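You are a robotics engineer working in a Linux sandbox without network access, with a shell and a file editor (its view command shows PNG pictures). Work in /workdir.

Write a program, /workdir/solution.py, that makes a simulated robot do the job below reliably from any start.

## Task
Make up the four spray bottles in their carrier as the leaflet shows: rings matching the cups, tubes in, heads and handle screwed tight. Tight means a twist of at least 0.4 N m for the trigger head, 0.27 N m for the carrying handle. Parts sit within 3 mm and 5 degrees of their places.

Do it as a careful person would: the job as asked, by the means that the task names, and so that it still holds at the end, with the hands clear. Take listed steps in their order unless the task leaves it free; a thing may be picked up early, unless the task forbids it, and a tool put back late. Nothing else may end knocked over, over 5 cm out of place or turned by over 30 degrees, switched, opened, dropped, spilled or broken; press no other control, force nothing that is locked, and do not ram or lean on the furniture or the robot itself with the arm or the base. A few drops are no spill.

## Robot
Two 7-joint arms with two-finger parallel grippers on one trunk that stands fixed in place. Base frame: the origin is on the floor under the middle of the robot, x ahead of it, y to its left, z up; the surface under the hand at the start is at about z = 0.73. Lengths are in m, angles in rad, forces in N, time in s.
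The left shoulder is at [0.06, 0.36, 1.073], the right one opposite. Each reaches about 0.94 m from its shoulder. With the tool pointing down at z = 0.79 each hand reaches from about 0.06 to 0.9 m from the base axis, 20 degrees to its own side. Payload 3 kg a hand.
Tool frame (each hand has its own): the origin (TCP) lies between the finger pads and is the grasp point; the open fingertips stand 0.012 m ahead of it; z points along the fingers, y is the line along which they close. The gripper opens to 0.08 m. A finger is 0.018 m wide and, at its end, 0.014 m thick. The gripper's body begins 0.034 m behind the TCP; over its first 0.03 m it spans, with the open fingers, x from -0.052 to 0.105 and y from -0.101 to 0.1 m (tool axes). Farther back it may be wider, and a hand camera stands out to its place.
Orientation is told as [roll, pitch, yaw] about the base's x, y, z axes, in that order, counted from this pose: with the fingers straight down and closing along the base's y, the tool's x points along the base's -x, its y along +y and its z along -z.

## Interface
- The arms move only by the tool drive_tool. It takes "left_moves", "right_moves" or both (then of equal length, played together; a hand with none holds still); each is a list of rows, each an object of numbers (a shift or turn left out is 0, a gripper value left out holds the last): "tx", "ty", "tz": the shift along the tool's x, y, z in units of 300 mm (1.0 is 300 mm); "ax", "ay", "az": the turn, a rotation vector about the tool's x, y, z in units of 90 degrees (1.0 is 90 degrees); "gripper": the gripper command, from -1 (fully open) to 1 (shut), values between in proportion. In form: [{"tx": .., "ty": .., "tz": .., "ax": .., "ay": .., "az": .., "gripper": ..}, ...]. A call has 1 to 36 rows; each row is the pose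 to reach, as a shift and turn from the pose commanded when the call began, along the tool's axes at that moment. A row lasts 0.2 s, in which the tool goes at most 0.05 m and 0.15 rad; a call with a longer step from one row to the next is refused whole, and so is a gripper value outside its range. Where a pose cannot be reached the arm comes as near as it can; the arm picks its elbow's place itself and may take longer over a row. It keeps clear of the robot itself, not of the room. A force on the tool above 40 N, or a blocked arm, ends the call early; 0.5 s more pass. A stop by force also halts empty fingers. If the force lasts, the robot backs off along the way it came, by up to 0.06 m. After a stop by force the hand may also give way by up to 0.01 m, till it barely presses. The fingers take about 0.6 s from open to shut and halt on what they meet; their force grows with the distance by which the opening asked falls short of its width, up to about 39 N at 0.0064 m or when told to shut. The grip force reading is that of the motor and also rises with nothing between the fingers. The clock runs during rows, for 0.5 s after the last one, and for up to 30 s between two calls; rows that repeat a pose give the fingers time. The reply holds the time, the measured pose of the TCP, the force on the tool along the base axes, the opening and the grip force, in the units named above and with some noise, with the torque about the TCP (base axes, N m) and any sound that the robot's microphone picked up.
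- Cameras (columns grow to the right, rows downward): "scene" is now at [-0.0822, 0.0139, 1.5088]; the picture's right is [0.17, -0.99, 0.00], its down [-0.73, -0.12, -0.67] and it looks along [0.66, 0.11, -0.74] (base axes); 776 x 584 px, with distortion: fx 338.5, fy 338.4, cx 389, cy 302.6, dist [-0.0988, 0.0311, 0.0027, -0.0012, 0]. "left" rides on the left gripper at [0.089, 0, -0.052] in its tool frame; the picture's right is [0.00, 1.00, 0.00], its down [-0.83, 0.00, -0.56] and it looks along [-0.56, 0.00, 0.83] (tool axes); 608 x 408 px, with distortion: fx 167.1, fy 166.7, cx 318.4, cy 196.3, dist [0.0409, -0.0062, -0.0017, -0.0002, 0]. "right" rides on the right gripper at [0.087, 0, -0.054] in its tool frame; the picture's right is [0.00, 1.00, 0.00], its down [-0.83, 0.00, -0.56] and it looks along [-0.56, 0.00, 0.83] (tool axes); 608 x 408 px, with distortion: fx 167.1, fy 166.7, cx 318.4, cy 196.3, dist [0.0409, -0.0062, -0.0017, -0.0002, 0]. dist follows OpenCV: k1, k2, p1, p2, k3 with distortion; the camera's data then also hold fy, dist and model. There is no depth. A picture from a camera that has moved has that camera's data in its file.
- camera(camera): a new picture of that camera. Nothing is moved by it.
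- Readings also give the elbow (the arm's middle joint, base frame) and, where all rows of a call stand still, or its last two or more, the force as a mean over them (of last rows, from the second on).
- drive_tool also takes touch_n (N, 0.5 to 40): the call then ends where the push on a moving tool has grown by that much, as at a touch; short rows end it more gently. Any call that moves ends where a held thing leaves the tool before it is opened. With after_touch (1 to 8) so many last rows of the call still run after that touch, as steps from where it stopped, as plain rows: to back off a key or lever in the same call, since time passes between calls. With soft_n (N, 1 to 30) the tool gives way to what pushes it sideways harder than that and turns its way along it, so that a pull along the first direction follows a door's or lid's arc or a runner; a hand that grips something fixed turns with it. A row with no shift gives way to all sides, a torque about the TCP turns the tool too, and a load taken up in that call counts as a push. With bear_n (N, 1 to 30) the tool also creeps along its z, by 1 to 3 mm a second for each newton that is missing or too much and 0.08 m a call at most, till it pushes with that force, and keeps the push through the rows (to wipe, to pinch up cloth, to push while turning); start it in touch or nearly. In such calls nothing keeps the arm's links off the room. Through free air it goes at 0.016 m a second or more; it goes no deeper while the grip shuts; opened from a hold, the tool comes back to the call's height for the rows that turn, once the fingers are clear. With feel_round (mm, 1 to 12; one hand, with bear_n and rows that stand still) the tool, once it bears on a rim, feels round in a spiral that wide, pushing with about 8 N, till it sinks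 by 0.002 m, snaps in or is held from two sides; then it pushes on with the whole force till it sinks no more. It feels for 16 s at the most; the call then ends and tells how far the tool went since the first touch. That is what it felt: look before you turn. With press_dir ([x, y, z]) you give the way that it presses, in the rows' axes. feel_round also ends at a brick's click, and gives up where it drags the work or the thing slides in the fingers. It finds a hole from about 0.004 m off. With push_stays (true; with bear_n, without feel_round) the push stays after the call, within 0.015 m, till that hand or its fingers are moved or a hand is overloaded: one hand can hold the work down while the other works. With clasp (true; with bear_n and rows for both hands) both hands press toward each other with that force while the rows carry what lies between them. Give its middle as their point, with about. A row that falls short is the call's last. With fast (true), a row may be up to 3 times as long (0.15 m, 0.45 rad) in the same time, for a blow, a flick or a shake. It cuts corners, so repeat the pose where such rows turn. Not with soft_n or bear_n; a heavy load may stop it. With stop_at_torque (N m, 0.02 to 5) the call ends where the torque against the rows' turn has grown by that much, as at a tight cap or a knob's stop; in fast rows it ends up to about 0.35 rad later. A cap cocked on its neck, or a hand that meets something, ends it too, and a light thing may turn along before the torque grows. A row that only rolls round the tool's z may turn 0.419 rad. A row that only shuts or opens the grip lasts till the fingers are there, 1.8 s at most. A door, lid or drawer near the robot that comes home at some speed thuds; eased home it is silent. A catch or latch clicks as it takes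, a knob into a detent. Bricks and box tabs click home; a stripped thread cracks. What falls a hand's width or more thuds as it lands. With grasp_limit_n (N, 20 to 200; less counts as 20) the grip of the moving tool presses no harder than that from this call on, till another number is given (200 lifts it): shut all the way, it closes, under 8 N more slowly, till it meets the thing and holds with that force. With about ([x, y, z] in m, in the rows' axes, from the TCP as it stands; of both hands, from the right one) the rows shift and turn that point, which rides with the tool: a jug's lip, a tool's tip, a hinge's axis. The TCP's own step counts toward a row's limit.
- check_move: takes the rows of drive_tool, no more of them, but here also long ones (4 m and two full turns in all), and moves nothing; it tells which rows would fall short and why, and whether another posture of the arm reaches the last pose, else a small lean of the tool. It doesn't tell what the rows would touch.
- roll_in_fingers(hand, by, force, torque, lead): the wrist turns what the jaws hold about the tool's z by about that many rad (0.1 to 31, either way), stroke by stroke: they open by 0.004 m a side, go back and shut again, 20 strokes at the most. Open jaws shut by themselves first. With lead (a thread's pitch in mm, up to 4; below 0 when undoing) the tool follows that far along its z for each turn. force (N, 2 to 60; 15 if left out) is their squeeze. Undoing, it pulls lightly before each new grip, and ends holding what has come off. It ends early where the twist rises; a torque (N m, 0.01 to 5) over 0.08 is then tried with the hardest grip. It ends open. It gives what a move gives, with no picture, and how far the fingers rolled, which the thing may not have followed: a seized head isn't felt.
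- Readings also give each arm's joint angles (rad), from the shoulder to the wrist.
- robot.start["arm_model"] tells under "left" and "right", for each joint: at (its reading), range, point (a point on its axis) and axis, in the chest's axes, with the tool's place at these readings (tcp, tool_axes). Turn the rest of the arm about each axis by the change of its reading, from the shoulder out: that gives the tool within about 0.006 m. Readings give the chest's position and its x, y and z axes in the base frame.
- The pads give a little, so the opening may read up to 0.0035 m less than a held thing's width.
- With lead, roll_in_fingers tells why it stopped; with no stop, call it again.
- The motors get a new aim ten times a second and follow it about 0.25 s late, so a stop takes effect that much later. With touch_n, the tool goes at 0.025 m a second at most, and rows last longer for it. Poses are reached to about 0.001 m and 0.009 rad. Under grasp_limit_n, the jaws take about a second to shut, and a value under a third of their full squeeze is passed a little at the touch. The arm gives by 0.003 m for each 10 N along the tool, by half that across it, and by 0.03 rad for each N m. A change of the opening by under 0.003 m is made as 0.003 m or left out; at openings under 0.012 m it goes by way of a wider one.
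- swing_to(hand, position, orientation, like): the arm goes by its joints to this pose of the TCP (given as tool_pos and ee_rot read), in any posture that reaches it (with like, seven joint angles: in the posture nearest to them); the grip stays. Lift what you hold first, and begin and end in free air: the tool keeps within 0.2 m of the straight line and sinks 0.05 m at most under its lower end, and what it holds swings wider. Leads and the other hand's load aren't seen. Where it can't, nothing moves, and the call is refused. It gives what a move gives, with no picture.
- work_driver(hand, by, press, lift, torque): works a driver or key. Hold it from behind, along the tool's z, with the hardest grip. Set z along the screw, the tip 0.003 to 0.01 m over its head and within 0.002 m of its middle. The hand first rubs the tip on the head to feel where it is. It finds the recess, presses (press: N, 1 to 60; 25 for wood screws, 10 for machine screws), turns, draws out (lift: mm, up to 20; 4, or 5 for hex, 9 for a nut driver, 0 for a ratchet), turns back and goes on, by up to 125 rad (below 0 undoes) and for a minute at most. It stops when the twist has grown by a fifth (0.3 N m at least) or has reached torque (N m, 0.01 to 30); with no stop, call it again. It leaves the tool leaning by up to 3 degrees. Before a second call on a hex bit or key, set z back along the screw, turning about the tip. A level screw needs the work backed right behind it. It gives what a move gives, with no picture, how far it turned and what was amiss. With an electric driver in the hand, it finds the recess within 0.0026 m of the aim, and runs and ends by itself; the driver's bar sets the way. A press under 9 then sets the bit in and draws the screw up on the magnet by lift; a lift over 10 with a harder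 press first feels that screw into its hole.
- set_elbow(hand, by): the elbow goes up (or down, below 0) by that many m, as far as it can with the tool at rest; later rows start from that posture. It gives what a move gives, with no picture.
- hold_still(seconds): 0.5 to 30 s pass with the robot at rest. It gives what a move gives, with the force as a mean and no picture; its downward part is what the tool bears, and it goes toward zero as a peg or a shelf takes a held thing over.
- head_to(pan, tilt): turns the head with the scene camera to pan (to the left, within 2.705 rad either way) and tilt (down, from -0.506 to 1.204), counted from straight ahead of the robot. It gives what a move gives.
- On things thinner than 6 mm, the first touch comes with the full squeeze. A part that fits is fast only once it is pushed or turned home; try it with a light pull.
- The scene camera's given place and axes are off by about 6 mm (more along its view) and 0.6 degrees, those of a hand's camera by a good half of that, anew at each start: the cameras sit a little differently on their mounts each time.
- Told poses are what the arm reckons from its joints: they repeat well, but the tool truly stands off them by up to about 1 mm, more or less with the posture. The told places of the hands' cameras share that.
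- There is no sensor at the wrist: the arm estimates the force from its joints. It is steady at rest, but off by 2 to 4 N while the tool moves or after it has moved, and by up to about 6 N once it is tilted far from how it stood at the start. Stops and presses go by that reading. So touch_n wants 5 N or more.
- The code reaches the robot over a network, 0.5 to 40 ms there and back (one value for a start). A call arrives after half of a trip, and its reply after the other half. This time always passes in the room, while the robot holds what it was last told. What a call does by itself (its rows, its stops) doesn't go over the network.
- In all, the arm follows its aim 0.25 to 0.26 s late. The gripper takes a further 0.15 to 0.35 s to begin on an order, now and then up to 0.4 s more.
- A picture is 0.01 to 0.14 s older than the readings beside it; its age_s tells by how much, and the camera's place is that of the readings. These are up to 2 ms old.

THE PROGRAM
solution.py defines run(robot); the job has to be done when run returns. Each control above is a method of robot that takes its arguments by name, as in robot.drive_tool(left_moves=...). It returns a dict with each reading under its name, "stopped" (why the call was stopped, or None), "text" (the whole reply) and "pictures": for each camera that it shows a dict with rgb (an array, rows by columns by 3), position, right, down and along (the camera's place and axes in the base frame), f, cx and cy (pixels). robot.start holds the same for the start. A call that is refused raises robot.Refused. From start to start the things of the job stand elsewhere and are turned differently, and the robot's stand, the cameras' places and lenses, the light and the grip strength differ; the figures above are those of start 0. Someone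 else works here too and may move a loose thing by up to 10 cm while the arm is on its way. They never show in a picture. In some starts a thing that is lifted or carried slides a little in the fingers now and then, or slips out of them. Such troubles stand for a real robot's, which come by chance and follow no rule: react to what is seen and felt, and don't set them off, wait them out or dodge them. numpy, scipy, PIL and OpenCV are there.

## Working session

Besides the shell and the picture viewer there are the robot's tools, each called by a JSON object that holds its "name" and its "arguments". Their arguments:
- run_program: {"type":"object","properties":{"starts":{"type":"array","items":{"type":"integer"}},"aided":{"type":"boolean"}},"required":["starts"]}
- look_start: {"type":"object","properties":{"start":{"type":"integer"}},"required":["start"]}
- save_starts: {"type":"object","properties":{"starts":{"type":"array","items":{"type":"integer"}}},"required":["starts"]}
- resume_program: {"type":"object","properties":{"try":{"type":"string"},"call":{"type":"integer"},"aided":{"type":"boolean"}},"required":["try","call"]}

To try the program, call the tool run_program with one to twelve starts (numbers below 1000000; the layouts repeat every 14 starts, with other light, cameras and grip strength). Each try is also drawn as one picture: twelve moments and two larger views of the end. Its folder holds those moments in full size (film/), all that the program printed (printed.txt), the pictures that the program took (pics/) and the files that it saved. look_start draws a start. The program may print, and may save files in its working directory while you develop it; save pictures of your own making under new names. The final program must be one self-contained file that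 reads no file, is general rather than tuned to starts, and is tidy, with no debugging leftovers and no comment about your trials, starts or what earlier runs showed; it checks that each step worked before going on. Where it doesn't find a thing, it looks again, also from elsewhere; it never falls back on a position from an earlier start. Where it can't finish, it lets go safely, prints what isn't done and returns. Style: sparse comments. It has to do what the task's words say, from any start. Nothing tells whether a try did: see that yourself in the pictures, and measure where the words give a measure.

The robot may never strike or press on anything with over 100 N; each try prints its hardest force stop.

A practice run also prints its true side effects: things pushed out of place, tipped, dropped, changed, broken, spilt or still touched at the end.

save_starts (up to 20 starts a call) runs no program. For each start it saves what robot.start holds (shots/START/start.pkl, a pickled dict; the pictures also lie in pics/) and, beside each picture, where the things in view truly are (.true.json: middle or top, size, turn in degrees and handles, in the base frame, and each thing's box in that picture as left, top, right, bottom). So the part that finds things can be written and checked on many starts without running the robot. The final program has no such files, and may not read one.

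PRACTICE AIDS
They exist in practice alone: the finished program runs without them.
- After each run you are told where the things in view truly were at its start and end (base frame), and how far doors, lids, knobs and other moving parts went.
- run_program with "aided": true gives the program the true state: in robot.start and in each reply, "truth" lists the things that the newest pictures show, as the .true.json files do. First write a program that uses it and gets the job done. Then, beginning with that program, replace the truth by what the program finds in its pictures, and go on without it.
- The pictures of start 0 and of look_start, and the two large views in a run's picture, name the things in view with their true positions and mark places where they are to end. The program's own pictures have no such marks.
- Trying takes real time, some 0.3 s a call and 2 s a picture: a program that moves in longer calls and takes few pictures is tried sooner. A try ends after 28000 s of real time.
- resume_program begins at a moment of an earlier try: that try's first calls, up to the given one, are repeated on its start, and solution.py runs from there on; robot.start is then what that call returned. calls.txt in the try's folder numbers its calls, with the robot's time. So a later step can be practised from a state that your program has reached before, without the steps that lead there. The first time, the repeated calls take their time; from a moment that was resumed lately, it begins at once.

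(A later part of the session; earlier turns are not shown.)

```bash
cd /workdir/dev; cat p6_plan.py
```

```text
def pieces(gap, kind=None, hold=None):
    """What moves with the tool: each solid with its pose in the tool, its margin, and whether it may touch the work."""
    found = [(s, None, .004, False) for s in PALM] + [(s, None, .008, False) for s in WRIST]
    found += [(s, None, .002, True) for s in fingers(round(gap, 3))]
    return found + [(s, hold, .002, True) for s in (kind.solids if kind else [])]


class Room:
    """All that a hand may run into; work are the solids that its fingers and its load may touch."""
    FAR = .03

    def __init__(self, world, work=(), but=(), extra=()):
        def points(things):
            return np.vstack([np.zeros((0, 3))] + [pose(s.skin) for pose, solids in things for s in solids])

        def is_work(pose, solid):
            return any(solid in solids and norm(pose.p - p.p) < 1e-9 for p, solids in work)

        rest = points([(pose, [s for s in solids if not is_work(pose, s)])
                       for pose, solids in world.things(but) + list(extra)])
        self.world, self.points = world, np.vstack([rest, points(work)])
        self.clouds = [(cloud, cKDTree(cloud, 64, False, balanced_tree=False)) for cloud in (self.points, rest)]
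        self.tree = self.clouds[0][1]

    def clearance(self, pose, body, chain=None, q=None, enough=-1.0):
        """The least room left beyond the margins, up to FAR; ends early once that is under enough."""
        least, wall, care = self.FAR, self.world.station.inv(), self.world.care
        if q is not None:
            middles, radii = chain.balls(q)
            room = np.minimum(self.tree.query(middles, distance_upper_bound=.15)[0], middles[:, 2] - BOARD_Z)
            least = min(least, (np.minimum(room, wall(middles)[:, 1] - DESK[1][0]) - radii).min() - .008 * care)
        for solid, place, margin, touches in body:
            if least < enough:
                break
            frame, reach = pose * place if place else pose, max(least, 0) + margin
            corners = frame(solid.verts)
            if corners[:, 2].min() < BOARD_Z + .04 and not place:
                height = (corners[:, 2] - self.world.ground(corners, .003)).min()
                least = min(least, height - (.001 if touches else margin) * care)
            least = min(least, wall(corners)[:, 1].min() - DESK[1][0] - .015 * care)
            points, tree = self.clouds[touches]
            near = tree.query_ball_point(frame(solid.middle), solid.radius + reach, return_sorted=False)
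            points = frame.inv()(points[near])
            points = points[np.all((points > solid.low - reach) & (points < solid.high + reach), 1)]
            if len(points):
                least = min(least, solid.distance(points).min() - margin * care)
        return least


def backed(pose, by):
    return pose.shifted(-pose.z * by)


def tilt(pose):
    return angle(pose.z, -Z)


def room_along(hand, room, stops, q):
    """The least clearance at the (pose, body) stops, which lie near posture q; negative if one is out of reach."""
    qs, ok = hand.chain.solve([pose for pose, _ in stops], q, 8)
    if not ok.all() or np.isinf(hand.chain.strain(qs)).any():
        return -1.0
    least = room.FAR
    for (pose, body), q in zip(stops, qs):
        least = min(least, room.clearance(pose, body, hand.chain, q, 0.0))
        if least < 0:
            break
    return least


def reluctance(hand, pose):
    """The cost of reaching across to the other side, and of going where the hand has failed before."""
    across = -hand.sign * pose.p[1]
    failures = sum(norm(pose.p - other.p) < .1 and abs(pose.R - other.R).max() < .2 for other in hand.shunned)
    return 2 * max(0, across) + 6 * max(0, across - .1) + 1.2 * failures


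def cheapest(hand, room, poses, costs, stops, limit=np.inf, count=1):
    """The best of the poses as (cost, index, posture); stops(i) is what must be clear for each."""
    usable = [i for i, pose in enumerate(poses) if costs[i] < limit and pose.z[2] < .1
              and norm(pose.p - .207 * pose.z - hand.chain.shoulder) < .8]
    if not usable:
        return []
    qs, strain = hand.chain.postures([poses[i] for i in usable])
    found, total = [], strain + [costs[i] + reluctance(hand, poses[i]) for i in usable]
    for k in np.argsort(total):
        if total[k] >= (found[count - 1][0] if len(found) >= count else limit):
            break
        least = room_along(hand, room, stops(usable[k]), qs[k])
        if least >= 0:
            found.append((total[k] + .6 * np.exp(-least / .004), usable[k], qs[k]))
            found.sort(key=lambda f: f[0])
    return found[:count]


LEVERS = vec(.7, .7, .3, .5, .25, .3, .12)


def route(hand, room, body, start, goal, floor):
    """Steps (pose, posture, clearance) from one (pose, posture) to another, lifted over what is in the way; or None."""
    (a, qa), (b, qb), chain = start, goal, hand.chain
    n = int(max(norm(b.p - a.p) / .02, abs(qb - qa).max() / .12)) + 2
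    share = np.linspace(0, 1, n + 1)[:, None]
    qs, ps = qa + share * (qb - qa), a.p + share * (b.p - a.p)
    Rs = chain.forward(qs)[1]
    Rs[0], Rs[-1] = a.R, b.R
    ends = [(end, min(room.clearance(end, body), .02)) for end in (a, b)]

    def wanted(pose):
        return min([.02] + [c - .001 + .25 * norm(pose.p - end.p) for end, c in ends])

    def clear(pose):
        return room.clearance(pose, body, enough=wanted(pose)) >= wanted(pose)

    z = np.maximum(ps[:, 2], floor)
    for i in range(1, n):
        while not clear(Pose(level(ps[i], z[i]), Rs[i])):
            z[i] += .012
            if z[i] > 1.3:
                return None
    lifted = np.where(z > ps[:, 2], z, 0)
    z = np.maximum(z, np.max([lifted, np.roll(lifted, 1), np.roll(lifted, -1)], 0))
    z = np.maximum(z, np.minimum(np.maximum.accumulate(z), np.maximum.accumulate(z[::-1])[::-1]))
    corners = [(a, qa)] + [(Pose(level(p, h), R), q) for p, h, R, q in zip(ps, z, Rs, qs)] + [(b, qb)]
    path, seeds = [a], [qa]
    for (p0, _), (p1, q) in zip(corners, corners[1:]):
        count = int(np.ceil(max(norm(p1.p - p0.p) / .025, abs(p1.R - p0.R).max() / .3) - 1e-6))
        path += [p0.toward(p1, (k + 1) / count) for k in range(count)]
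        seeds += [q] * count
    qs, ok = chain.solve(path, np.array(seeds))
    if not ok[1:].all() or np.isinf(chain.strain(qs[1:])).any() or abs(np.diff(qs, axis=0)).max() > .7:
        return None
    steps = [(pose, q, room.clearance(pose, body, chain, q)) for pose, q in zip(path, qs)]
    if all(c >= min(wanted(pose) - .002, .002) for pose, _, c in steps[1:]):
        return steps


def wander(hand, room, body, start, goal, seed):
    """A route found by two random trees of postures that grow toward each other, with its corners cut; or None."""
    chain, random = hand.chain, np.random.default_rng(seed)
    trees = [[[(pose, q, room.clearance(pose, body, chain, q))]] for pose, q in (start, goal)]
    ends = [tree[0][0] for tree in trees]

    def step(pose, q):
        wanted = min([.012] + [c - .001 + .1 * norm(pose.p - end.p) for end, _, c in ends])
        clearance = room.clearance(pose, body, chain, q, wanted)
        return clearance >= wanted and pose.p[0] > min(.3, start[0].p[0], goal[0].p[0]) - .02 and (pose, q, clearance)

    def reach(a, b, most=None):
        """The steps from posture a toward b as far as they are clear, and whether they get there."""
        qs = np.linspace(a, b, int(norm((b - a) * LEVERS) / .02) + 2)[1:]
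        steps = list(takewhile(bool, map(step, chain.poses(qs[:most]), qs)))
        return steps, len(steps) == len(qs)

    def grow(tree, target, most=None):
        branch = min(tree, key=lambda branch: norm((branch[-1][1] - target) * LEVERS))
        steps, there = reach(branch[-1][1], target, most)
        tree += [branch + steps[:i + 1] for i in range(len(steps))[::-4]][::-1]
        return branch + steps, there

    low, high = chain.range[:, 0] + .1, chain.range[:, 1] - .1
    low[3] = .8
    for turn in range(500):
        target = random.normal(start[1] + random.random() * (goal[1] - start[1]), .5).clip(low, high) * (1, 1, 0, 1, 1, 1, 1)
        mine, _ = grow(trees[turn % 2], target, 12)
        theirs, met = grow(trees[1 - turn % 2], mine[-1][1])
        if met:
            steps = (mine + theirs[-2::-1])[::-1 if turn % 2 else 1]
            for _ in range(30):
                i, j = sorted(random.choice(len(steps), 2, False))
                cut, there = reach(steps[i][1], steps[j][1])
                steps = steps[:i + 1] + cut + steps[j + 1:] if there else steps
            return steps + ends[1:]


def routes(hand, room, body, start, goal, floor):
    """The direct route, high if it can be, then some by way of other places, then any."""
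    yield from (route(hand, room, body, start, goal, z) for z in sorted({floor, 0}, reverse=True))
    (a, qa), (b, qb) = start, goal
    for p in ((a.p + b.p) / 2, a.p, b.p):
        for share in (1, 0):
            seed = qa + share * (qb - qa)
            via = Pose(p + .12 * unit(flat(hand.chain.shoulder - p)) + .07 * Z, hand.chain.poses([seed])[0].R)
            (q,), (ok,) = hand.chain.solve([via], seed, 20)
            if ok and room.clearance(via, body, hand.chain, q) > .008:
                first = route(hand, room, body, start, (via, q), 0)
                second = first and route(hand, room, body, (via, q), goal, 0)
                yield second and first + second[1:]
    yield from (wander(hand, room, body, start, goal, seed) for seed in range(3))


def swings(hand, room, body, steps, drift):
    """The steps at which the arm has to swing back to its planned posture, from which its elbow drifts.

    None if it can't keep clear."""
    chain, q, found = hand.chain, hand.joints, []
    least = min(room.clearance(hand.pose, (), chain, q), 0)

    def fine(q, pose, planned, clearance):
        return (abs(q - planned).max() < max(1.2, abs(hand.joints - steps[0][1]).max() + .3)
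                and chain.strain(q) < chain.strain(planned) + .8
                and room.clearance(pose, (), chain, q) > min(least, clearance) - .002)

    def can_swing(q, pose, planned, clearance):
        qs = np.linspace(q, planned, 3 + int(5 * abs(q - planned).max()))[1:-1]
        return all(room.clearance(p, body) > min(.008, clearance - .002 + 2 * norm(p.p - pose.p))
                   and room.clearance(p, (), chain, q) > least - .002
                   for p, q in zip(chain.poses(qs), qs))

    while True:
        at = found[-1] if found else 0
        ahead = [(q, *step) for q, step in zip(chain.track([step[0] for step in steps[at:]], q), steps[at:])]
        good = ahead[:1] + list(takewhile(lambda state: fine(*state), ahead[1:]))
        drifts = [abs(state[0] - state[2]).max() for state in good]
        if len(good) == len(ahead) and drifts[-1] < drift:
            return found
        last = next((i for i in range(len(good))[::-1] if .1 < drifts[i] and can_swing(*good[i])), None)
        if last is None:
            return found if len(good) == len(ahead) else None
        found.append(at + last)
        q = good[last][2]


def arm_things(hand, pose, q, gap):
    """One arm, as something for the other to keep clear of."""
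    return [(pose, PALM + WRIST + fingers(round(gap, 3)))] + [(Pose(c), ball(r + .01)) for c, r in zip(*hand.chain.balls(q))]


STAND_OFF, LOOK_BACK = .06, .03
LIFTS = {TUBE: .075, HANDLE: .05}


class Seat:
    """Where a part is to go, how far above that it enters, and what it touches there.

    A round seat takes it at any turn; others are places to lay it down.
    The part is home if it touches within play of the seat's height."""

    def __init__(self, pose, entry, work=(), round_=True, marks=(), play=(-.006, .0045)):
        self.pose, self.entry, self.hover, self.play = pose, entry, entry + .012, play
        self.work, self.round, self.marks = list(work), round_, list(marks)

    def stops(self, tool, kind, hold, opening):
        empty, laden, above = pieces(opening), pieces(opening, kind, hold), tool.shifted(Z * self.hover)
        tool = tool if self.round else tool.shifted(Z * .004)
        return [(tool, laden), (above, laden), (backed(above, LOOK_BACK), laden),
                (backed(tool, .03), empty), (backed(tool, STAND_OFF), empty)]


class Pick:
    def __init__(self, cost, hand, part, grip, variant, q):
        self.cost, self.hand, self.part, self.grip, self.variant, self.q = cost, hand, part, grip, variant, q

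    @property
    def tool(self):
        return self.part.pose * self.variant


def lift_of(part):
    return LIFTS.get(part.kind, .03) if part.upright else .03


def approach(pose, grip, lift):
    body = pieces(grip.opening)
    poses = pose, backed(pose, grip.stand_off / 2), backed(pose, grip.stand_off), pose.shifted(Z * lift)
    return [(p, body) for p in poses]


def plan_picks(hand, part, grip, room, limit=np.inf, count=1, lift=None):
    poses, lift = [part.pose * variant for variant in grip.variants], lift_of(part) if lift is None else lift
    costs = [grip.cost + tilt(pose) if tilt(pose) < 1.0 or part.upright else np.inf for pose in poses]
    return [Pick(cost, hand, part, grip, grip.variants[i], q)
            for cost, i, q in cheapest(hand, room, poses, costs, lambda i: approach(poses[i], grip, lift), limit, count)]


def plan_place(hand, kind, hold, opening, seat, room, limit=np.inf):
    """The best tool pose for putting a held part on the seat, as (cost, pose, posture)."""
    yaws = np.arange(0, 360 if seat.round else 1, 15) * DEG
    poses = [(seat.pose * hold.inv()).turned(Z * yaw, seat.pose.p) for yaw in yaws]
    costs = [.6 * tilt(pose) for pose in poses]
    if kind is HANDLE:
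        around = [part.thing for part in room.world.parts if part.kind is not HANDLE]
        foot = seat.pose(circle(.012, 0, 8))
        costs = [cost + hidden(pose(LENS.p), foot, around).mean() for cost, pose in zip(costs, poses)]
    found = cheapest(hand, room, poses, costs, lambda i: seat.stops(poses[i], kind, hold, opening), limit)
    return found and (found[0][0], poses[found[0][1]], found[0][2])


def plan_transfer(world, hands, parts, seat):
    """The easiest pick from which one of the parts can go straight to the seat, or None."""
    best, limit, places = None, np.inf, {}
    there = Room(world, seat.work, but=parts if len(parts) == 1 else ())
    rooms = [Room(world, [part.thing]) for part in parts]
    for grip in sorted(GRIPS[parts[0].kind], key=lambda g: g.cost + abs(g.lean) * DEG):
        least = .6 * tilt(seat.pose * grip.pose)
        for hand in hands:
            for part, here in zip(parts, rooms):
                if grip.cost + least >= limit or not places.get((hand, grip), True):
                    continue
                for pick in plan_picks(hand, part, grip, here, limit - least):
                    if (hand, grip) not in places:
                        places[hand, grip] = plan_place(hand, part.kind, grip.pose.inv(), grip.opening, seat, there, limit)
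                    if places[hand, grip] and pick.cost + places[hand, grip][0] < limit:
                        best, limit = pick, pick.cost + places[hand, grip][0]
    return best


def free_spots(world, room):
    """Places on the board, far apart, with the most room around them first."""
    spots = world.station(grid(np.arange(-.15, .06, .02), np.arange(-.34, .35, .02), 0).reshape(-1, 3))
    standing = room.points[room.points[:, 2] > BOARD_Z + .002]
    low, high = (cKDTree(standing[standing[:, 2] > BOARD_Z + z, :2]).query(spots[:, :2])[0] for z in (0, .04))
    found = []
    for i in np.argsort(-np.minimum(low, .09) - .5 * np.minimum(high, .15) + .1 * np.maximum(0, .42 - spots[:, 0])):
        if all(norm(spots[i] - spot) > .07 for spot in found):
            found.append(spots[i])
    return found[:6]


def plan_shift(world, hands, part, seat):
    """A pick, and a place to lay the part from where it can go to the seat, or None."""
    kind, here = part.kind, Room(world, [part.thing])
    room, there = Room(world, but=[part]), Room(world, seat.work, but=[part])
    picks = sorted((pick for hand in hands for grip in GRIPS[kind] + MAKESHIFT.get(kind, [])
                    for pick in plan_picks(hand, part, grip, here)), key=lambda pick: pick.cost)[:8]
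    fitting = {hand: [grip for grip in GRIPS[kind] if picks and grip.cost <= .2
                      and plan_place(hand, kind, grip.pose.inv(), grip.opening, seat, there)] for hand in hands}
    for spot in free_spots(world, room):
        rests, onward = [rest.shifted(spot) for rest in kind.rests if rest.z[2] < .7 or kind not in (HEAD, TUBE, HANDLE)], {}
        for hand in hands:
            options = [(rest, grip, rest * variant) for rest in rests for grip in fitting[hand]
                       for variant in grip.variants[::2] if (rest.R @ variant.z)[2] < -.94]
            poses = [pose for _, _, pose in options]
            for cost, i, _ in cheapest(hand, room, poses, list(map(tilt, poses)),
                                       lambda i: approach(poses[i], options[i][1], .03), count=14):
                onward[options[i][0]] = min(cost, onward.get(options[i][0], np.inf))
        plans = []
        for pick in picks:
            options = [(Seat(rest, .01, round_=False), cost, variant)
                       for rest, cost in onward.items() for variant in pick.grip.variants]
            poses = [place.pose * variant for place, _, variant in options]
            costs = [pick.cost + cost + tilt(pose) for (_, cost, _), pose in zip(options, poses)]
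            for cost, i, _ in cheapest(pick.hand, room, poses, costs, lambda i: options[i][0].stops(
                    poses[i], kind, options[i][2].inv(), pick.grip.opening), min([np.inf] + [plan[0] for plan in plans])):
                plans.append((cost, pick, Seat(poses[i] * pick.grip.pose.inv(), .01, round_=False)))
        if plans:
            return min(plans, key=lambda plan: plan[0])[1:]


def shoves(part, size):
    """Ways to move a lying part, as the point to push and the steps: straight on, or round the other end if it is long."""
    for turn in np.arange(0, 360, 30) * DEG:
        yield part.middle, [Pose(heading(bearing(part.pose.z) + turn) * s) for s in np.arange(0, .045 * size + .02, .015)]
    ends = part.pose([.01 * Z, (2 * part.kind.middle[2] - .02) * Z])
    for (point, pivot), side in product(permutations(ends) if part.kind in (TUBE, HANDLE) else (), (1, -1)):
        yield point, [Pose().turned(Z * side * a, pivot) for a in np.arange(0, .45 * size + .1, .1)]


def plan_strokes(hands, room, part, point, steps):
    """Where shut fingertips can be set down behind the point and follow the steps, as (cost, hand, pose, posture)."""
    skin, way = part.pose(part.kind.skin[::2]), unit(steps[1](point) - point)
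    floor = room.world.ground(np.array([step(point - back * way) for step in steps for back in (0, .03)])).max() + .002

    def behind(tool):
        return list(takewhile(lambda pose: min(finger.distance(pose.inv()(skin)).min() for finger in fingers(0.0)) > .003,
                              (tool.shifted(-way * s) for s in np.arange(.2, 0, -.004))))[-1]

    def stops(i):
        poses = [step * starts[i] for step in steps] + [backed(starts[i], s) for s in (.025, .05)]
        return [(pose, pieces(0.0)) for pose in poses]

    starts = [behind(Pose(level(point, floor + tip_depth(lean)), rot(Z * yaw) @ rot(Y * lean * DEG) @ DOWN))
              for yaw in bearing(way) + np.arange(0, 360, 45) * DEG for lean in both_ways(0, 20, 40)]
    return [(cost, hand, starts[i], q) for hand in hands
            for cost, i, q in cheapest(hand, room, starts, list(map(tilt, starts)), stops)]


def plan_push(world, hands, part, more=1):
    """A stroke that shoves a lying part to where it can be taken, or from where so many more strokes can.

    Gives (hand, poses, first posture), or None."""
    kind, skin, room, beginnings = part.kind, part.pose(part.kind.skin[::3]), Room(world, but=[part]), []
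    near = [(pose.inv(), s) for pose, solids in world.things([part]) for s in solids
            if norm(pose(s.middle) - part.middle) < s.radius + .3]

    def depth(points):
        return max([0, (world.ground(points) - points[:, 2]).max()] + [-s.distance(back(points)).min() for back, s in near])

    for size in (1, .5, 2, 3):
        plans = []
        for point, steps in shoves(part, size):
            free = (within(world.station.inv()(steps[-1](skin)), DESK, -.02).all()
                    and depth(np.vstack([step(skin) for step in steps])) < depth(skin) + .009)
            strokes = free and plan_strokes(hands, room, part, point, steps)
            if not strokes:
                continue
            cost, hand, start, q = min(strokes, key=lambda stroke: stroke[0])
            plan, moved, after = (hand, [step * start for step in steps], q), Part(kind, steps[-1] * part.pose), copy(world)
            after.parts = [moved if other is part else other for other in world.parts]
            there = Room(after, [moved.thing])
            pick = next((pick for grip in GRIPS[kind] + MAKESHIFT.get(kind, []) for taker in hands
                         for pick in plan_picks(taker, moved, grip, there)), None)
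            plans += [(cost + pick.cost, plan)] if pick else []
            beginnings.append((plan, after, moved))
        if plans:
            return min(plans, key=lambda plan: plan[0])[1]
    return next((plan for plan, after, moved in beginnings if more and plan_push(after, hands, moved, more - 1)), None)


SWEEP = 10 * DEG


def sweep(hand, room, tool, q, body, axis):
    """The postures, by whole steps of turn about the upright through axis, to which the tool can go from here."""
    found = {0: q}
    for way in (1, -1):
        for step in range(way, 34 * way, way):
            pose = tool.turned(Z * step * SWEEP, axis)
            q, ok = hand.chain.solve([pose], found[step - way], 6)
            if not ok[0] or hand.chain.strain(q[0]) > 1.8 or room.clearance(pose, body, hand.chain, q[0], 0) < 0:
                break
            found[step] = q[0]
    return found


def plan_turns(world, hand, part, grips):
    """The picks by which a standing part can be turned, each with its sweep."""
    here, around, found = Room(world, [part.thing]), Room(world, world.under(part), but=[part]), []
    for grip in sorted(grips, key=lambda g: tilt(g.pose)):
        if tilt(grip.pose) > .01 and any(len(steps) > 22 for _, steps in found):
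            break
        for pick in plan_picks(hand, part, grip, here, lift=0):
            body = pieces(grip.opening, part.kind, grip.pose.inv())
            found.append((pick, sweep(hand, around, pick.tool, pick.q, body, part.pose.p)))
    return found


TWIST = 25 * DEG


def plan_twist(hand, room, stands):
    """The best pick for twisting a head, from among the ways it may stand; or None."""
    best = None
    for grip in sorted(FLATS, key=lambda g: abs(g.lean)):
        poses, laden = [stand.pose * grip.pose for stand in stands], pieces(grip.opening, HEAD, grip.pose.inv())

        def stops(i):
            turned = [(poses[i].turned(-Z * turn, stands[i].pose.p), laden) for turn in (TWIST + 5 * DEG, 0)]
            return turned + approach(poses[i], grip, 0)

        costs = [.5 * tilt(grip.pose)] * len(poses)
        for cost, i, q in cheapest(hand, room, poses, costs, stops, best.cost if best else np.inf):
            best = Pick(cost, hand, stands[i], grip, grip.pose, q)
    return best


def plan_tightening(world, hands, bottle, head):
    """A pick that steadies the bottle and one on its head as that then has to stand, or None."""
    bottle.pose = Pose(level(head.pose.p, bottle.pose.p[2]), world.station.R)
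    room, side = Room(world, [bottle.thing], but=[head]), np.sign(world.station.inv()(head.pose.p)[1])
    holders = [pick for hand in hands for grip in STEADYING for pick in plan_picks(hand, bottle, grip, room, lift=0)]
    stands = [Part(HEAD, Pose(head.pose.p, R)) for R in all_round(UPRIGHT, 36)]
    skins = np.array([stand.pose(HEAD.skin[::4]) for stand in stands])
    for holder in sorted(holders, key=lambda pick: pick.cost - .4 * pick.hand.sign * (side - pick.tool.z[1])):
        other, = (hand for hand in hands if hand is not holder.hand)
        back = backed(holder.tool, holder.grip.stand_off)
        way_in = [holder.tool] + [back.shifted(Z * up) for up in np.arange(0, .13, .02)]
        gaps = np.min([solid.distance(pose.inv()(skins.reshape(-1, 3))).reshape(len(stands), -1).min(1)
                       for pose in way_in for solid in PALM + fingers(holder.grip.opening)], 0)
        free = [stand for i, stand in enumerate(stands) if gaps[np.arange(i - 3, i + 1)].min() > .005]
        beside = Room(world, world.under(head), [head], arm_things(holder.hand, holder.tool, holder.q, .053))
        twister = plan_twist(other, beside, free)
        if twister:
            return holder, twister
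```

```bash
cd /workdir/dev; cat p4_arm.py; cat lg.sh; cat rec.py; cat ed.py; cat x2.py; cat mk.sh
```

```text
def skew(a):
    return np.cross(np.eye(3), a)


class Chain:
    """One arm's kinematics, for many postures at once."""

    def __init__(self, model, chest):
        self.zero, self.range = np.array(model['at']), np.array(model['range'])
        self.points, self.axes = chest(model['point']), unit(np.array(model['axis']) @ chest.R.T)
        self.tool = chest * Pose(model['tcp'], Rotation.from_matrix(np.transpose(model['tool_axes'])).as_matrix())
        self.shoulder = self.points[0]

    def forward(self, q):
        """The tool's place and axes, and the joints' places and axes."""
        p, R = np.zeros((len(q), 3)), np.tile(np.eye(3), (len(q), 1, 1))
        points, axes_ = [], []
        for c, a, t in zip(self.points, self.axes, (q - self.zero).T[..., None, None]):
            points.append(p + R @ c)
            axes_.append(R @ a)
            K = skew(a)
            R = R @ (np.eye(3) + np.sin(t) * K + (1 - np.cos(t)) * (K @ K))
            p = points[-1] - R @ c
        return p + R @ self.tool.p, R @ self.tool.R, np.stack(points, 1), np.stack(axes_, 1)

    def solve(self, poses, q, steps=12):
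        """Postures near q with the elbow up, and whether they reach the poses."""
        p, R = np.array([t.p for t in poses]), np.array([t.R for t in poses])
        q = np.array(np.broadcast_to(q, (len(p), 7)))
        lo, hi = self.range[:, 0] + .06, self.range[:, 1] - .06
        lo[3], lo[6], hi[6] = .8, -np.inf, np.inf
        weight = vec(1, 1, .25, 1, 1, 1, 1)
        for i in range(steps + 1):
            tp, tR, points, ax = self.forward(q)
            e = np.c_[p - tp, .3 * Rotation.from_matrix(R @ tR.transpose(0, 2, 1)).as_rotvec()]
            if i == steps:
                return q, np.linalg.norm(e, axis=1) < .001
            J = np.concatenate([np.cross(ax, tp[:, None] - points), .3 * ax], 2)
            pull = -.5 * q * (weight < 1) * (i < steps - 3)
            e, J = e - np.einsum('nj,njk->nk', pull, J), J * weight[:, None]
            dq = pull + weight * (J @ np.linalg.solve(J.transpose(0, 2, 1) @ J + 1e-4 * np.eye(6), e[..., None]))[..., 0]
            q = np.clip(q + dq / np.maximum(1, abs(dq).max(1, keepdims=True) / .5), lo, hi)

    def track(self, poses, q):
        """The postures that the robot itself takes along the poses: it always turns its joints as little as it can."""
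        found = []
        for pose in poses:
            for _ in range(3):
                p, R, points, ax = (a[0] for a in self.forward(q[None]))
                step = np.linalg.pinv(np.c_[np.cross(ax, p - points), ax].T, .01) @ np.r_[pose.p - p, rotvec(pose.R @ R.T)]
                q = np.clip(q + step, *self.range.T)
            found.append(q)
        return np.array(found)

    def strain(self, q):
        """How awkward the postures are; inf beyond the joints' range."""
        room = np.minimum(q - self.range[:, 0], self.range[:, 1] - q)
        cost = 2 * np.maximum(0, .4 - room).sum(-1) + .15 * abs(q[..., 4]) + .05 * abs(q[..., 6] + .6)
        cost = cost + 1.5 * np.maximum(0, 1.2 - q[..., 3]) + 2 * np.maximum(0, .5 - abs(q[..., 5]))
        return np.where(room.min(-1) < .05, np.inf, cost)

    def postures(self, poses):
        """The easiest posture for each pose, and its strain."""
        n = len(poses)
        q = np.tile(vec(0, .3, 0, 1.9, 0, 1.1, 0), (3, n, 1))
        q[..., 0] = [bearing(t.p - .2 * t.z - self.shoulder) * self.axes[0, 2] for t in poses]
        q[..., 4] = vec(0, 1.7, -1.7)[:, None]
        q = q.reshape(-1, 7)
        R = self.forward(q)[1].transpose(0, 2, 1) @ np.array([t.R for t in poses * 3])
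        q[:, 6] = np.arctan2(R[:, 1, 0] - R[:, 0, 1], R[:, 0, 0] + R[:, 1, 1]) * np.sign(self.axes[6] @ self.tool.z)
        q, ok = self.solve(poses * 3, q, 16)
        middle = self.range[6].mean()
        q[:, 6] = middle + wrap(q[:, 6] - middle)
        cost = np.where(ok & (abs(q[:, 6] - middle) < np.ptp(self.range[6]) / 2 - .17), self.strain(q), np.inf).reshape(3, n)
        return q.reshape(3, n, 7)[cost.argmin(0), range(n)], cost.min(0)

    def poses(self, qs):
        return [Pose(p, R) for p, R in zip(*self.forward(np.array(qs))[:2])]

    def balls(self, q):
        """Middles and radii of balls that cover the elbow and the forearm."""
        _, _, (points,), (ax,) = self.forward(q[None])
        elbow, wrist, bracket = points[3], points[5], -np.sign(self.shoulder[1]) * ax[5]
        along = wrist + vec(0, .2, .4, .6, .8, 1)[:, None] * (elbow - wrist)
        middles = np.vstack([along, along[:3] + vec(.075, .075, .05)[:, None] * bracket, (wrist + points[6]) / 2,
                             elbow + .055 * ax[3], elbow - .055 * ax[3], points[2] + ax[2] * ((elbow - points[2]) @ ax[2])])
        return middles, vec(.058, .05, .055, .06, .065, .08, .05, .05, .05, .055, .06, .06, .07)


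def eased(path, pace=1.0):
    """Rows along a chain of poses, starting and ending gently."""
    cost = [max(norm(b.p - a.p) / .046, norm(rotvec(b.R @ a.R.T)) / .138) + 1e-6 for a, b in zip(path, path[1:])]
    ends = np.r_[0, np.cumsum(np.divide(cost, pace))]
    steps = np.r_[.6, np.ones(max(0, int(np.ceil(ends[-1] - 1.2)))), .45, .15] if ends[-1] > .3 else np.ones(1)
    marks = np.interp(np.cumsum(steps) / steps.sum() * ends[-1], ends, np.arange(len(path)))
    return [path[i].toward(path[i + 1], m - i) for m in marks for i in [min(int(m), len(path) - 2)]]


def as_rows(start, poses):
    rows, last = [], np.zeros(3)
    for pose in poses:
        step = start.inv() * pose
        w = rotvec(step.R)
        last = min((w, w - 2 * np.pi * unit(w)), key=lambda v: norm(v - last))
        rows.append(dict(zip(('tx', 'ty', 'tz', 'ax', 'ay', 'az'), map(float, np.r_[step.p / .3, last / (np.pi / 2)]))))
    return rows


SIDES = ('left', 'right')


class Link:
    """The robot with its newest readings."""

    def __init__(self, robot):
        self.robot, self.reading = robot, robot.start

    def call(self, control, **arguments):
        self.reading = getattr(self.robot, control)(**arguments)
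        return self.reading['stopped']

    def twists(self):
        """Each hand's torque about the upright, at rest."""
        self.call('hold_still', seconds=.5)
        return {side: self.reading[side + '_torque'][2] for side in SIDES}

    def picture(self, camera):
        return self.robot.camera(camera=camera)['pictures'][camera]


class Hand:
    def __init__(self, link, side):
        start = link.robot.start
        self.link, self.side, self.sign = link, side, 1 if side == 'left' else -1
        self.chain = Chain(start['arm_model'][side], Pose(start['chest position'], np.transpose(start['chest axes'])))
        self.mount, self.cast, self.aim = np.zeros(6), np.ones(3), self.pose
        self.rest, self.shunned = Pose([.53, .36 * self.sign, 1.23], DOWN), []
        self.rest_joints = self.chain.postures([self.rest])[0][0]
        self.taken = self.load = self.hold = None

    def read(self, name):
        return np.array(self.link.reading[f'{self.side}_{name}'], float)

    @property
    def pose(self):
        return Pose(self.read('tool_pos'), Rotation.from_euler('xyz', self.read('ee_rot')).as_matrix() @ DOWN)

    @property
    def joints(self):
        return self.read('joint angles')

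    @property
    def gap(self):
        return float(self.read('finger_gap'))

    def off(self, goal):
        return max(norm(goal.p - self.pose.p), .1 * norm(rotvec(goal.R @ self.pose.R.T)))

    def drive(self, poses, gap=None, loaded=False, **options):
        """Plays one pose a row and gives why it stopped, if it did. A loaded arm stands off its aim, which then counts."""
        self.aim = self.aim if loaded else self.pose
        for i in range(0, len(poses), 36):
            rows = as_rows(self.aim, poses[i:i + 36])
            if gap is not None:
                rows = [dict(row, gripper=float(np.clip(1 - 2 * gap / WIDEST, -1, 1))) for row in rows]
            stopped = self.link.call('drive_tool', **{self.side + '_moves': rows}, **options)
            stopped = stopped or ('out of reach' in self.link.reading['text'] and 'out of reach')
            self.aim = self.pose if stopped else poses[i + len(rows) - 1]
            if stopped:
                return stopped

    def line(self, goal, within=.0015, pace=1.0, **options):
        """Goes straight to the pose, and corrects what is left."""
        for _ in range(3):
            stopped = self.drive(eased([self.pose, goal], pace), **options)
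            if stopped or self.off(goal) < within:
                return stopped

    def grip(self, gap):
        self.drive([self.aim], gap, True)
        return self.gap

    def swing(self, q):
        """Takes another posture with the tool where it is."""
        stopped = self.link.call('swing_to', hand=self.side, like=q.tolist(),
                                 position=self.pose.p.tolist(), orientation=self.read('ee_rot').tolist())
        self.aim = self.pose
        return stopped

    def nearer(self, pose):
        """The pose, drawn in to where the arm surely reaches."""
        out = flat(pose.p - self.chain.shoulder)
        return pose.shifted(-unit(out) * max(0, norm(out) - .72))

    def reaches(self, poses):
        rows = as_rows(self.pose, poses[::-len(poses) // 36][::-1])
        return 'short' not in self.link.robot.check_move(**{self.side + '_moves': rows})['text']

    def look(self):
        shade = [block((-.03, .024), (-.11, .11), (-.13, -.032))] + fingers(round(self.gap, 3), .001)
        return View(self.link.picture(self.side), self.mount, [(self.pose, shade)], self.cast)
#!/bin/bash
# lg.sh run_start [from-pattern] [lines] [width]
grep -v "\] home\|\] stands\|\] found\|\] track\|\] arrived\|\] elbow\|\] at grip.*None" /workdir/runs/$1/log.txt | sed -n "/${2:-.}/,\$p" | head -${3:-40} | sed 's/stopped in row \([0-9]*\) ([a-z]* hand): the force on the tool changed.*/touch \1/; s/  */ /g; s/\(room [-0-9.]*\).*/\1/; s/\([ []-\?\)0\./\1./g; s/^.[0-9]* //' | cut -c1-${4:-150}


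import pickle, time, os, traceback
np.set_printoptions(precision=4, suppress=True, linewidth=250)
CALLS = [0]; T0 = time.time(); LINK = []; TAG = ['']; KEEP = True
KINDS = {k.name: k for k, _ in SET}
def log(*a):
    f = lambda x: round(float(x), 4) if isinstance(x, (float, np.floating)) else {k: f(v) for k, v in x.items()} if isinstance(x, dict) else x[:130] if isinstance(x, str) else x
    print(f'[{CALLS[0]} p{NPIC[0]} t{LINK[0].reading["t"]:.0f}]', *map(f, a), flush=True, file=LOG)
NPIC = [0]; LOG = open('log.txt', 'a'); _print = print
def print(*a, **k):
    if 'file' in k: return _print(*a, **k)
    log('!!', *[str(x) for x in a]); _print(*[str(x)[:130] for x in a])
class Counting:
    def __init__(s, r): s.r = r; s.start = r.start; s.Refused = r.Refused
    def __getattr__(s, n):
        def call(**k):
            CALLS[0] += 1
            return getattr(s.r, n)(**k)
        return call
def _rec(self, camera):
    r = self.robot.camera(camera=camera); pic = dict(r['pictures'][camera]); rd = self.reading
    pic.update(cam=camera, truth=r.get('truth'), tag=TAG[0], t=rd['t'], reading={k: v for k, v in rd.items() if k not in ('pictures', 'arm_model', 'text', 'truth')})
    if camera != 'scene':
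        pic['pose'] = (np.array(rd[camera + '_tool_pos']), Rotation.from_euler('xyz', rd[camera + '_ee_rot']).as_matrix() @ DOWN); pic['gap'] = rd[camera + '_finger_gap']
    pic['state'] = state(JOB[0])
    if KEEP: pickle.dump(pic, open('shots.pkl', 'ab'))
    NPIC[0] += 1
    return pic
Link.picture = _rec
JOB = []
def state(job):
    w = job.world
    if not w: return None
    P = lambda p: (p.p.copy(), p.R.copy())
    return dict(call=CALLS[0], station=P(w.station), colours=w.colours, leaflet=[P(p) for p, _ in w.leaflet], parts=[(p.kind.name, P(p.pose), p.state) for p in w.parts],
                done=[set(p.done) for p in w.parts], scene=(job.mount, job.cast),
                hands=[(h.mount, h.cast, h.load and h.load.kind.name, h.hold and P(h.hold)) for h in job.hands])
def restore(job, s, shots):
    w = job.world = World(Pose(*s['station']), s['colours'])
    w.leaflet = [(Pose(*p), m) for p, m in zip(s['leaflet'], (LEAFLET, LEAFLET_FOOT))]
    w.parts = [Part(KINDS[k], Pose(*p), st) for k, p, st in s['parts']]
    for p, d in zip(w.parts, s['done']): p.done = d
    job.mount, job.cast = s['scene']
    for h, v in zip(job.hands, s['hands']): h.mount, h.cast = v[:2]
    if len(shots) > 14:
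        mk = lambda p: View(p, job.mount, cast=job.cast) if p['cam'] == 'scene' else View(p, s['hands'][p['cam'] == 'right'][0], cast=s['hands'][p['cam'] == 'right'][1])
        job.first = [mk(p) for p in shots[7:14]], [Part(KINDS[k], Pose(*p), st) for k, p, st in shots[14]['state']['parts']]
        for p in shots[:15]: pickle.dump(p, open('shots.pkl', 'ab'))
        NPIC[0] = 15
_init = Job.__init__
def _jinit(self, robot):
    _init(self, robot); JOB[:] = [self]; LINK[:] = [self.link]
Job.__init__ = _jinit
_take = Job.take; STEP = [0]
class Enough(BaseException): pass
def _p(self, step, kind, i):
    TAG[0] = f'{step.__name__} {kind.name} {i}'
    log('=== step', STEP[0], TAG[0], 'cpu %.0f wall %.0f' % (time.process_time(), time.time() - T0))
    pickle.dump((STEP[0], state(self), self.link.robot.start['arm_model']), open('states.pkl', 'ab')); STEP[0] += 1
    if STEP[0] > LAST: raise Enough
    return _take(self, step, kind, i)
Job.take = _p
_run = run; RESUME = None; LAST = 999
def run(robot):
    import warnings; warnings.simplefilter('ignore')
    if RESUME:
        import glob
        d = glob.glob(f'/workdir/runs/{RESUME[0]}*')[0]; f = open(d + '/states.pkl', 'rb'); g = open(d + '/shots.pkl', 'rb')
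        while True:
            n, s, model = pickle.load(f)
            if n == RESUME[1]: break
        shots = [pickle.load(g) for _ in range(15)]
        robot.start.setdefault('arm_model', model)
        STEP[0] = n; CALLS[0] = s['call']
        Job.find_bearings = lambda self: restore(self, s, shots)
        _survey = Job.survey
        def first(self): Job.survey = _survey
        Job.survey = first
    try: _run(Counting(robot))
    except Enough: pass
    log('end', 'cpu %.0f wall %.0f' % (time.process_time(), time.time() - T0))

def sub(f,a,b):
    s=open(f).read(); assert s.count(a)==1,(f,s.count(a),a); open(f,'w').write(s.replace(a,b))
def between(f,a,b,new):
    s=open(f).read(); i=s.index(a); j=s.index(b,i); open(f,'w').write(s[:i]+new+s[j:])
RESUME=('031_start100',10); LAST=11
_work=Job.work
def _w(self):
    self.survey(self.open_seats); _work(self)
Job.work=_w
#!/bin/bash
cd /workdir/dev; cat p[0-9]*_*.py rec.py "$@" > ../solution.py
```

```bash
cd /workdir; cat runs/034_start115/printed.txt | cut -c1-200 | head -60; ls runs/034_start115 | head -30
```

```text
fit: green ring at the green cup: the green ring does not go into its place
fit: yellow ring at the yellow cup: the yellow ring slipped out of the fingers
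fit: trigger head at the blue cup: the trigger head can not be put in place as it is held
fit: trigger head at the blue cup: the trigger head can not be put in place as it is held
fit: trigger head at the blue cup: the trigger head can not be put in place as it is held
fit: trigger head at the blue cup: the trigger head can not be put in place as it is held
fit: trigger head at the blue cup: the trigger head can not be put in place as it is held
fit: trigger head at the blue cup: the trigger head can not be put in place as it is held
fit: trigger head at the red cup: the trigger head slipped out of the fingers
fit: trigger head at the yellow cup: the trigger head does not go into its place
fit: handle: the handle slipped out of the fingers
done
calls.txt
film
film.png
log.txt
pics
printed.txt
shots.pkl
solution.py
states.pkl
```

```bash
cd /workdir/dev; ./lg.sh 034_start115 "=== step 14" 75 170
```

```text
p74 t637] === step 14 fit trigger head 0 cpu 49 wall 876
p74 t637] pick trigger head left [ .5513 -.0945 .7548] -72 .0306 1.8537 1.0
p74 t637] route 22 []
p74 t644] route 39 []
p75 t650] confirm trigger head [ .5522 -.0953 .754 ] [ .001 -.0008 -.0008] [ .5995 -.7599 .323 ] .8609
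p75 t650] room .0049
p75 t656] gap .0308 .0306
p75 t657] route 30 [25]
p76 t667] hold trigger head [-.001 .001 -.0004] [-1.8633 -.3499 -.9619] .8681
p76 t667] marks [ .0008 -.0031 .0008] .7638
p76 t674] insert .0072 [ .0002 -. .0072] [ .8 2.2 -2.8] touch 12
p76 t677] !! fit: trigger head at the blue cup: the trigger head can not be put in place as it is held
p76 t677] route 28 [27]
p77 t686] hold trigger head [ .0015 -.0002 -.0007] [-2.3084 6.1417 -.2061] .9778
p77 t686] route 5 []
p78 t687] hold trigger head [-.0004 .0002 -.0003] [-.0098 .6527 -.0329] .8444
p78 t695] route 26 []
p79 t702] route 13 []
p80 t704] route 14 []
p81 t706] route 16 []
p81 t708] route 20 []
p82 t711] route 16 []
p83 t713] route 11 []
p84 t715] route 16 []
p85 t717] === step 15 fit trigger head 0 cpu 75 wall 1015
p85 t717] pick trigger head left [ .5518 -.094 .7546] 72 .0306 1.913 1.0
p85 t717] route 39 []
p86 t745] confirm trigger head [ .5538 -.0934 .7539] [ .002 .0006 -.0006] [ .0474 -.1499 -.4158] .8613
p86 t745] room .0048
p86 t749] gap .0308 .0306
p86 t751] route 29 [23]
p87 t761] hold trigger head [ .0005 -.0005 -.0018] [-2.4009 -1.3807 .668 ] .7228
p87 t761] marks [. . .] .0
p87 t766] insert .009 [-. -.0001 .009 ] [ 1.2 .5 -5.1] touch 11
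p87 t769] !! fit: trigger head at the blue cup: the trigger head can not be put in place as it is held
p87 t769] route 26 [25]
p88 t777] hold trigger head [-.0002 .001 -.0001] [ .2716 -.2884 .5173] .7111
p88 t787] route 25 []
p89 t790] route 13 []
p90 t792] route 14 []
p91 t794] route 16 []
p91 t796] route 20 []
p92 t799] route 16 []
p93 t802] route 11 []
p94 t803] route 16 []
p95 t806] === step 16 fit trigger head 0 cpu 102 wall 1165
p95 t806] pick trigger head left [ .5513 -.0946 .7544] -72 .0306 3.0231 1.0
p95 t806] route 39 [38]
p96 t837] confirm trigger head [ .552 -.0955 .7538] [ .0007 -.0009 -.0006] [ .5713 -1.4084 .014 ] .8512
p96 t837] room .0044
p96 t842] gap .0308 .0306
p96 t843] route 30 [27]
p97 t853] hold trigger head [-.001 .001 .0007] [-3.1103 -.964 -1.2785] .8191
p97 t853] marks [ .0008 -.0042 .0009] .7642
p97 t861] insert .0069 [ .0003 -.0003 .0069] [ 1.3 -.4 -1.3] touch 12
p97 t863] !! fit: trigger head at the blue cup: the trigger head can not be put in place as it is held
p97 t863] route 28 [27]
p98 t872] hold trigger head [ .0009 -.0005 -.0005] [ .7826 -.0709 .7298] .9468
p98 t880] route 26 []
p99 t886] route 13 []
p100 t888] route 14 []
p101 t891] route 16 []
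p101 t893] route 20 []
p102 t896] route 16 []
p103 t898] route 11 []
p104 t900] route 16 []
p105 t902] === step 17 fit trigger head 0 cpu 131 wall 1303
p105 t902] pick trigger head left [ .5513 -.095 .7545] 72 .0306 3.0843 1.0
p105 t902] route 39 []
p106 t933] confirm trigger head [ .5537 -.0943 .7538] [ .0024 .0007 -.0007] [-.3149 -.8828 -.2644] .8117
p106 t933] room .0047
p106 t939] gap .0304 .0306
p106 t940] route 29 [24]
p107 t951] hold trigger head [ .0017 -.0001 -.0019] [-2.5068 -1.0032 1.0493] .7361
p107 t951] marks [. . .] .0
```

```bash
cd /workdir/dev; grep -n "=== step\|!!" ../runs/034_start115/log.txt | cut -c1-130 | sed -n 18,70p
```

```text
358:[472 p76 t677] !! fit: trigger head at the blue cup: the trigger head can not be put in place as it is held
394:[506 p85 t717] === step 15 fit trigger head 0 cpu 75 wall 1015
407:[523 p87 t769] !! fit: trigger head at the blue cup: the trigger head can not be put in place as it is held
440:[554 p95 t806] === step 16 fit trigger head 0 cpu 102 wall 1165
453:[574 p97 t863] !! fit: trigger head at the blue cup: the trigger head can not be put in place as it is held
486:[605 p105 t902] === step 17 fit trigger head 0 cpu 131 wall 1303
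499:[623 p107 t959] !! fit: trigger head at the blue cup: the trigger head can not be put in place as it is held
532:[654 p115 t994] === step 18 fit trigger head 0 cpu 160 wall 1422
545:[672 p117 t1053] !! fit: trigger head at the blue cup: the trigger head can not be put in place as it is held
581:[706 p126 t1094] === step 19 fit trigger head 0 cpu 186 wall 1555
594:[723 p128 t1145] !! fit: trigger head at the blue cup: the trigger head can not be put in place as it is held
627:[754 p136 t1182] === step 20 fit trigger head 0 cpu 214 wall 1676
649:[798 p140 t1270] === step 21 run_down trigger head 0 cpu 219 wall 1826
663:[820 p141 t1344] === step 22 tighten trigger head 0 cpu 220 wall 2075
720:[892 p144 t1455] === step 23 aim_nozzle trigger head 0 cpu 227 wall 2408
738:[915 p147 t1492] === step 24 fit trigger head 1 cpu 229 wall 2486
754:[933 p150 t1526] === step 25 run_down trigger head 1 cpu 233 wall 2565
767:[951 p151 t1597] === step 26 tighten trigger head 1 cpu 234 wall 2864
803:[1012 p153 t1694] === step 27 aim_nozzle trigger head 1 cpu 238 wall 3187
818:[1030 p155 t1729] === step 28 fit trigger head 2 cpu 239 wall 3256
828:[1040 p156 t1746] !! fit: trigger head at the red cup: the trigger head slipped out of the fingers
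856:[1067 p163 t1770] === step 29 fit trigger head 2 cpu 265 wall 3350
882:[1107 p168 t1867] === step 30 run_down trigger head 2 cpu 276 wall 3471
893:[1125 p169 t1938] === step 31 tighten trigger head 2 cpu 277 wall 3666
926:[1171 p171 t2016] === step 32 aim_nozzle trigger head 2 cpu 282 wall 3857
934:[1182 p172 t2034] === step 33 fit trigger head 3 cpu 283 wall 3889
974:[1285 p176 t2169] !! fit: trigger head at the yellow cup: the trigger head does not go into its place
1003:[1318 p184 t2207] === step 34 fit trigger head 3 cpu 305 wall 4206
1022:[1348 p188 t2272] === step 35 run_down trigger head 3 cpu 310 wall 4284
1033:[1365 p189 t2338] === step 36 tighten trigger head 3 cpu 311 wall 4560
1063:[1415 p191 t2424] === step 37 aim_nozzle trigger head 3 cpu 315 wall 4847
1071:[1425 p192 t2442] === step 38 fit handle 0 cpu 316 wall 4889
1082:[1434 p193 t2454] !! fit: handle: the handle slipped out of the fingers
1104:[1460 p200 t2478] === step 39 fit handle 0 cpu 337 wall 4968
1118:[1478 p203 t2522] === step 40 screw_handle handle 0 cpu 339 wall 5046
1195:[1607 p211 t2790] !! done
```

```bash
cd /workdir/dev; ./lg.sh 034_start115 "=== step 20" 24 170; ./lg.sh 034_start115 "=== step 33" 42 170 | grep -v route;  ./lg.sh 034_start115 "=== step 34" 20 170| grep -v route
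```

```text
p136 t1182] === step 20 fit trigger head 0 cpu 214 wall 1676
p136 t1182] pick trigger head left [ .5528 -.0947 .7543] -72 .0306 5.3975 1.0
p136 t1182] route 39 [38]
p137 t1214] confirm trigger head [ .5533 -.096 .7539] [ .0005 -.0013 -.0004] [ .6501 -1.3961 .3518] .85
p137 t1214] room .0048
p137 t1220] gap .0308 .0306
p137 t1222] route 30 [26]
p138 t1232] hold trigger head [-.0012 .0011 -.0003] [ .2991 .6592 -.5259] .8444
p138 t1232] marks [ .0008 -.0042 .0012] .7008
p138 t1239] insert .0079 [ .0005 -.0005 .0079] [ .6 .8 -2. ] touch 12
p138 t1242] route 6 []
p139 t1243] hold trigger head [ .0006 .0005 -.0004] [-.0328 -.609 -.1828] .8462
p139 t1243] marks [ .0008 -.0041 .0011] .7698
p139 t1249] insert .0075 [ .0008 -. .0075] [ 1.8 .7 -2.8] touch 11
p139 t1255] insert .0074 [.0001 .0001 .0074] [ 1.9 -.6 -1.8] touch 11
p139 t1260] insert .0075 [ .0002 -.0005 .0075] [ 1.2 -.5 -.9] touch 10
p139 t1266] insert .0012 [-.0001 -.0003 .0012] [ .6 -1.5 -2.5] touch 16
p140 t1270] confirm trigger head [.7798 .006 .9206] [.0001 .0014 .0003] [ .0555 -.0694 -.486 ] .6491
p140 t1270] === step 21 run_down trigger head 0 cpu 219 wall 1826
p140 t1270] turn grip left -24 -110.0 30.0
p140 t1270] route 33 [30]
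p141 t1280] confirm trigger head [.7785 .0067 .9211] [-.0013 .0007 .0005] [ .0349 -.0109 -.4779] .6457
p141 t1280] room .0057
p141 t1285] gap .0175 .0177
p172 t2034] === step 33 fit trigger head 3 cpu 283 wall 3889
p172 t2034] pick trigger head right [ .6926 -.3847 .7561] 85 .0306 1.3808 1.0
p173 t2044] confirm trigger head [ .6941 -.3844 .7566] [.0015 .0004 .0005] [-.2935 -.4042 .5604] .7348
p173 t2044] room .0053
p173 t2048] gap .0301 .0306
p174 t2059] hold trigger head [ .0017 .0008 -.0021] [-.4984 -1.4741 .1683] .7273
p174 t2059] marks [. . .] .0
p174 t2065] insert .0099 [.0009 .0004 .0099] [-2.6 .4 -.8] touch 10
p175 t2070] hold trigger head [ .0002 .0001 -.0002] [-.2279 -.2403 -.1064] .7228
p175 t2070] marks [. . .] .0
p175 t2077] insert .0101 [.0012 .0006 .0101] [-2.5 -1.6 . ] touch 10
p175 t2083] insert .0099 [-.0001 .0006 .0099] [-3.5 -.1 1. ] touch 10
p175 t2089] insert .0102 [.0011 .0005 .0102] [-2.1 -1.1 -.4] touch 10
p175 t2095] insert .0103 [.0011 .0004 .0103] [-2.8 -2. -1. ] touch 10
p175 t2100] insert .0129 [.0004 .0007 .0129] [-1.2 .9 .6] touch 9
p175 t2106] insert .0103 [.0002 .0002 .0103] [-3.5 .3 -.1] touch 10
p175 t2110] insert .0075 [.0013 .0003 .0075] [-1.8 .4 -.4] touch 11
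p176 t2115] hold trigger head [-.0002 -.0001 -.0001] [-.4144 .0685 -.1232] .7422
p176 t2115] marks [. . .] .0
p176 t2121] insert .0101 [.0009 . .0101] [-3.3 -.6 -1.7] touch 10
p176 t2125] insert .0099 [ .0006 -.0001 .0099] [-2.8 -.2 -1.9] touch 10
p176 t2131] insert .0101 [.0002 .0002 .0101] [-2.6 -.7 -1.7] touch 10
p176 t2137] insert .01 [.0011 .0005 .01 ] [-5.1 -1.5 .2] touch 10
p176 t2141] insert .0125 [.0011 .0003 .0125] [-1.7 -1.5 -.4] touch 9
p176 t2145] insert .0131 [-.0001 .0008 .0131] [-2.8 -2.1 -.5] touch 9
p176 t2150] insert .0123 [.0011 .0002 .0123] [-2.6 -1. -1.2] touch 9
p176 t2155] insert .0105 [ .0006 -.0003 .0105] [-3.2 .9 -.3] touch 10
p176 t2161] insert .0072 [.0008 .0003 .0072] [-4. -.3 . ] touch 11
p176 t2167] insert .0072 [-.0005 .0001 .0072] [-2.3 1. 1. ] touch 11
p176 t2169] !! fit: trigger head at the yellow cup: the trigger head does not go into its place
p177 t2177] hold trigger head [-.0005 .0001 .0013] [-1.7939 -.9595 .2886] .7317
p184 t2207] === step 34 fit trigger head 3 cpu 305 wall 4206
p184 t2207] pick trigger head right [ .694 -.3862 .7561] -85 .0306 1.3224 1.0
p185 t2232] confirm trigger head [ .6933 -.3857 .7566] [-.0007 .0005 .0005] [ .1027 -.6021 .0374] .8397
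p185 t2232] room .0025
p185 t2236] gap .0308 .0306
p186 t2247] hold trigger head [-.0001 .0003 -.0016] [-.5787 -.302 .1963] .5517
p186 t2247] marks [ .0007 -.0019 -. ] .2774
p186 t2256] insert .0071 [ .0019 -.0005 .0071] [-3. -.9 -.4] touch 11
p187 t2260] hold trigger head [ . .0001 -.0006] [.4934 1.8316 .6097] .6
p187 t2260] marks [ .0005 -.0038 .0006] .4295
p187 t2269] insert .0023 [.0007 .0007 .0023] [-3.1 -.4 -.3] touch 15
p188 t2272] confirm trigger head [ .6771 -.0862 .9205] [.0029 .0023 .0003] [ .4811 .1822 -25.5075] .789
p188 t2272] === step 35 run_down trigger head 3 cpu 310 wall 4284
p188 t2272] turn grip right 0 -210.0 100.0
p189 t2278] confirm trigger head [ .6771 -.0838 .9205] [. .0021 .0001] [-.0177 -.0195 -.1524] .75
p189 t2278] room .0124
```

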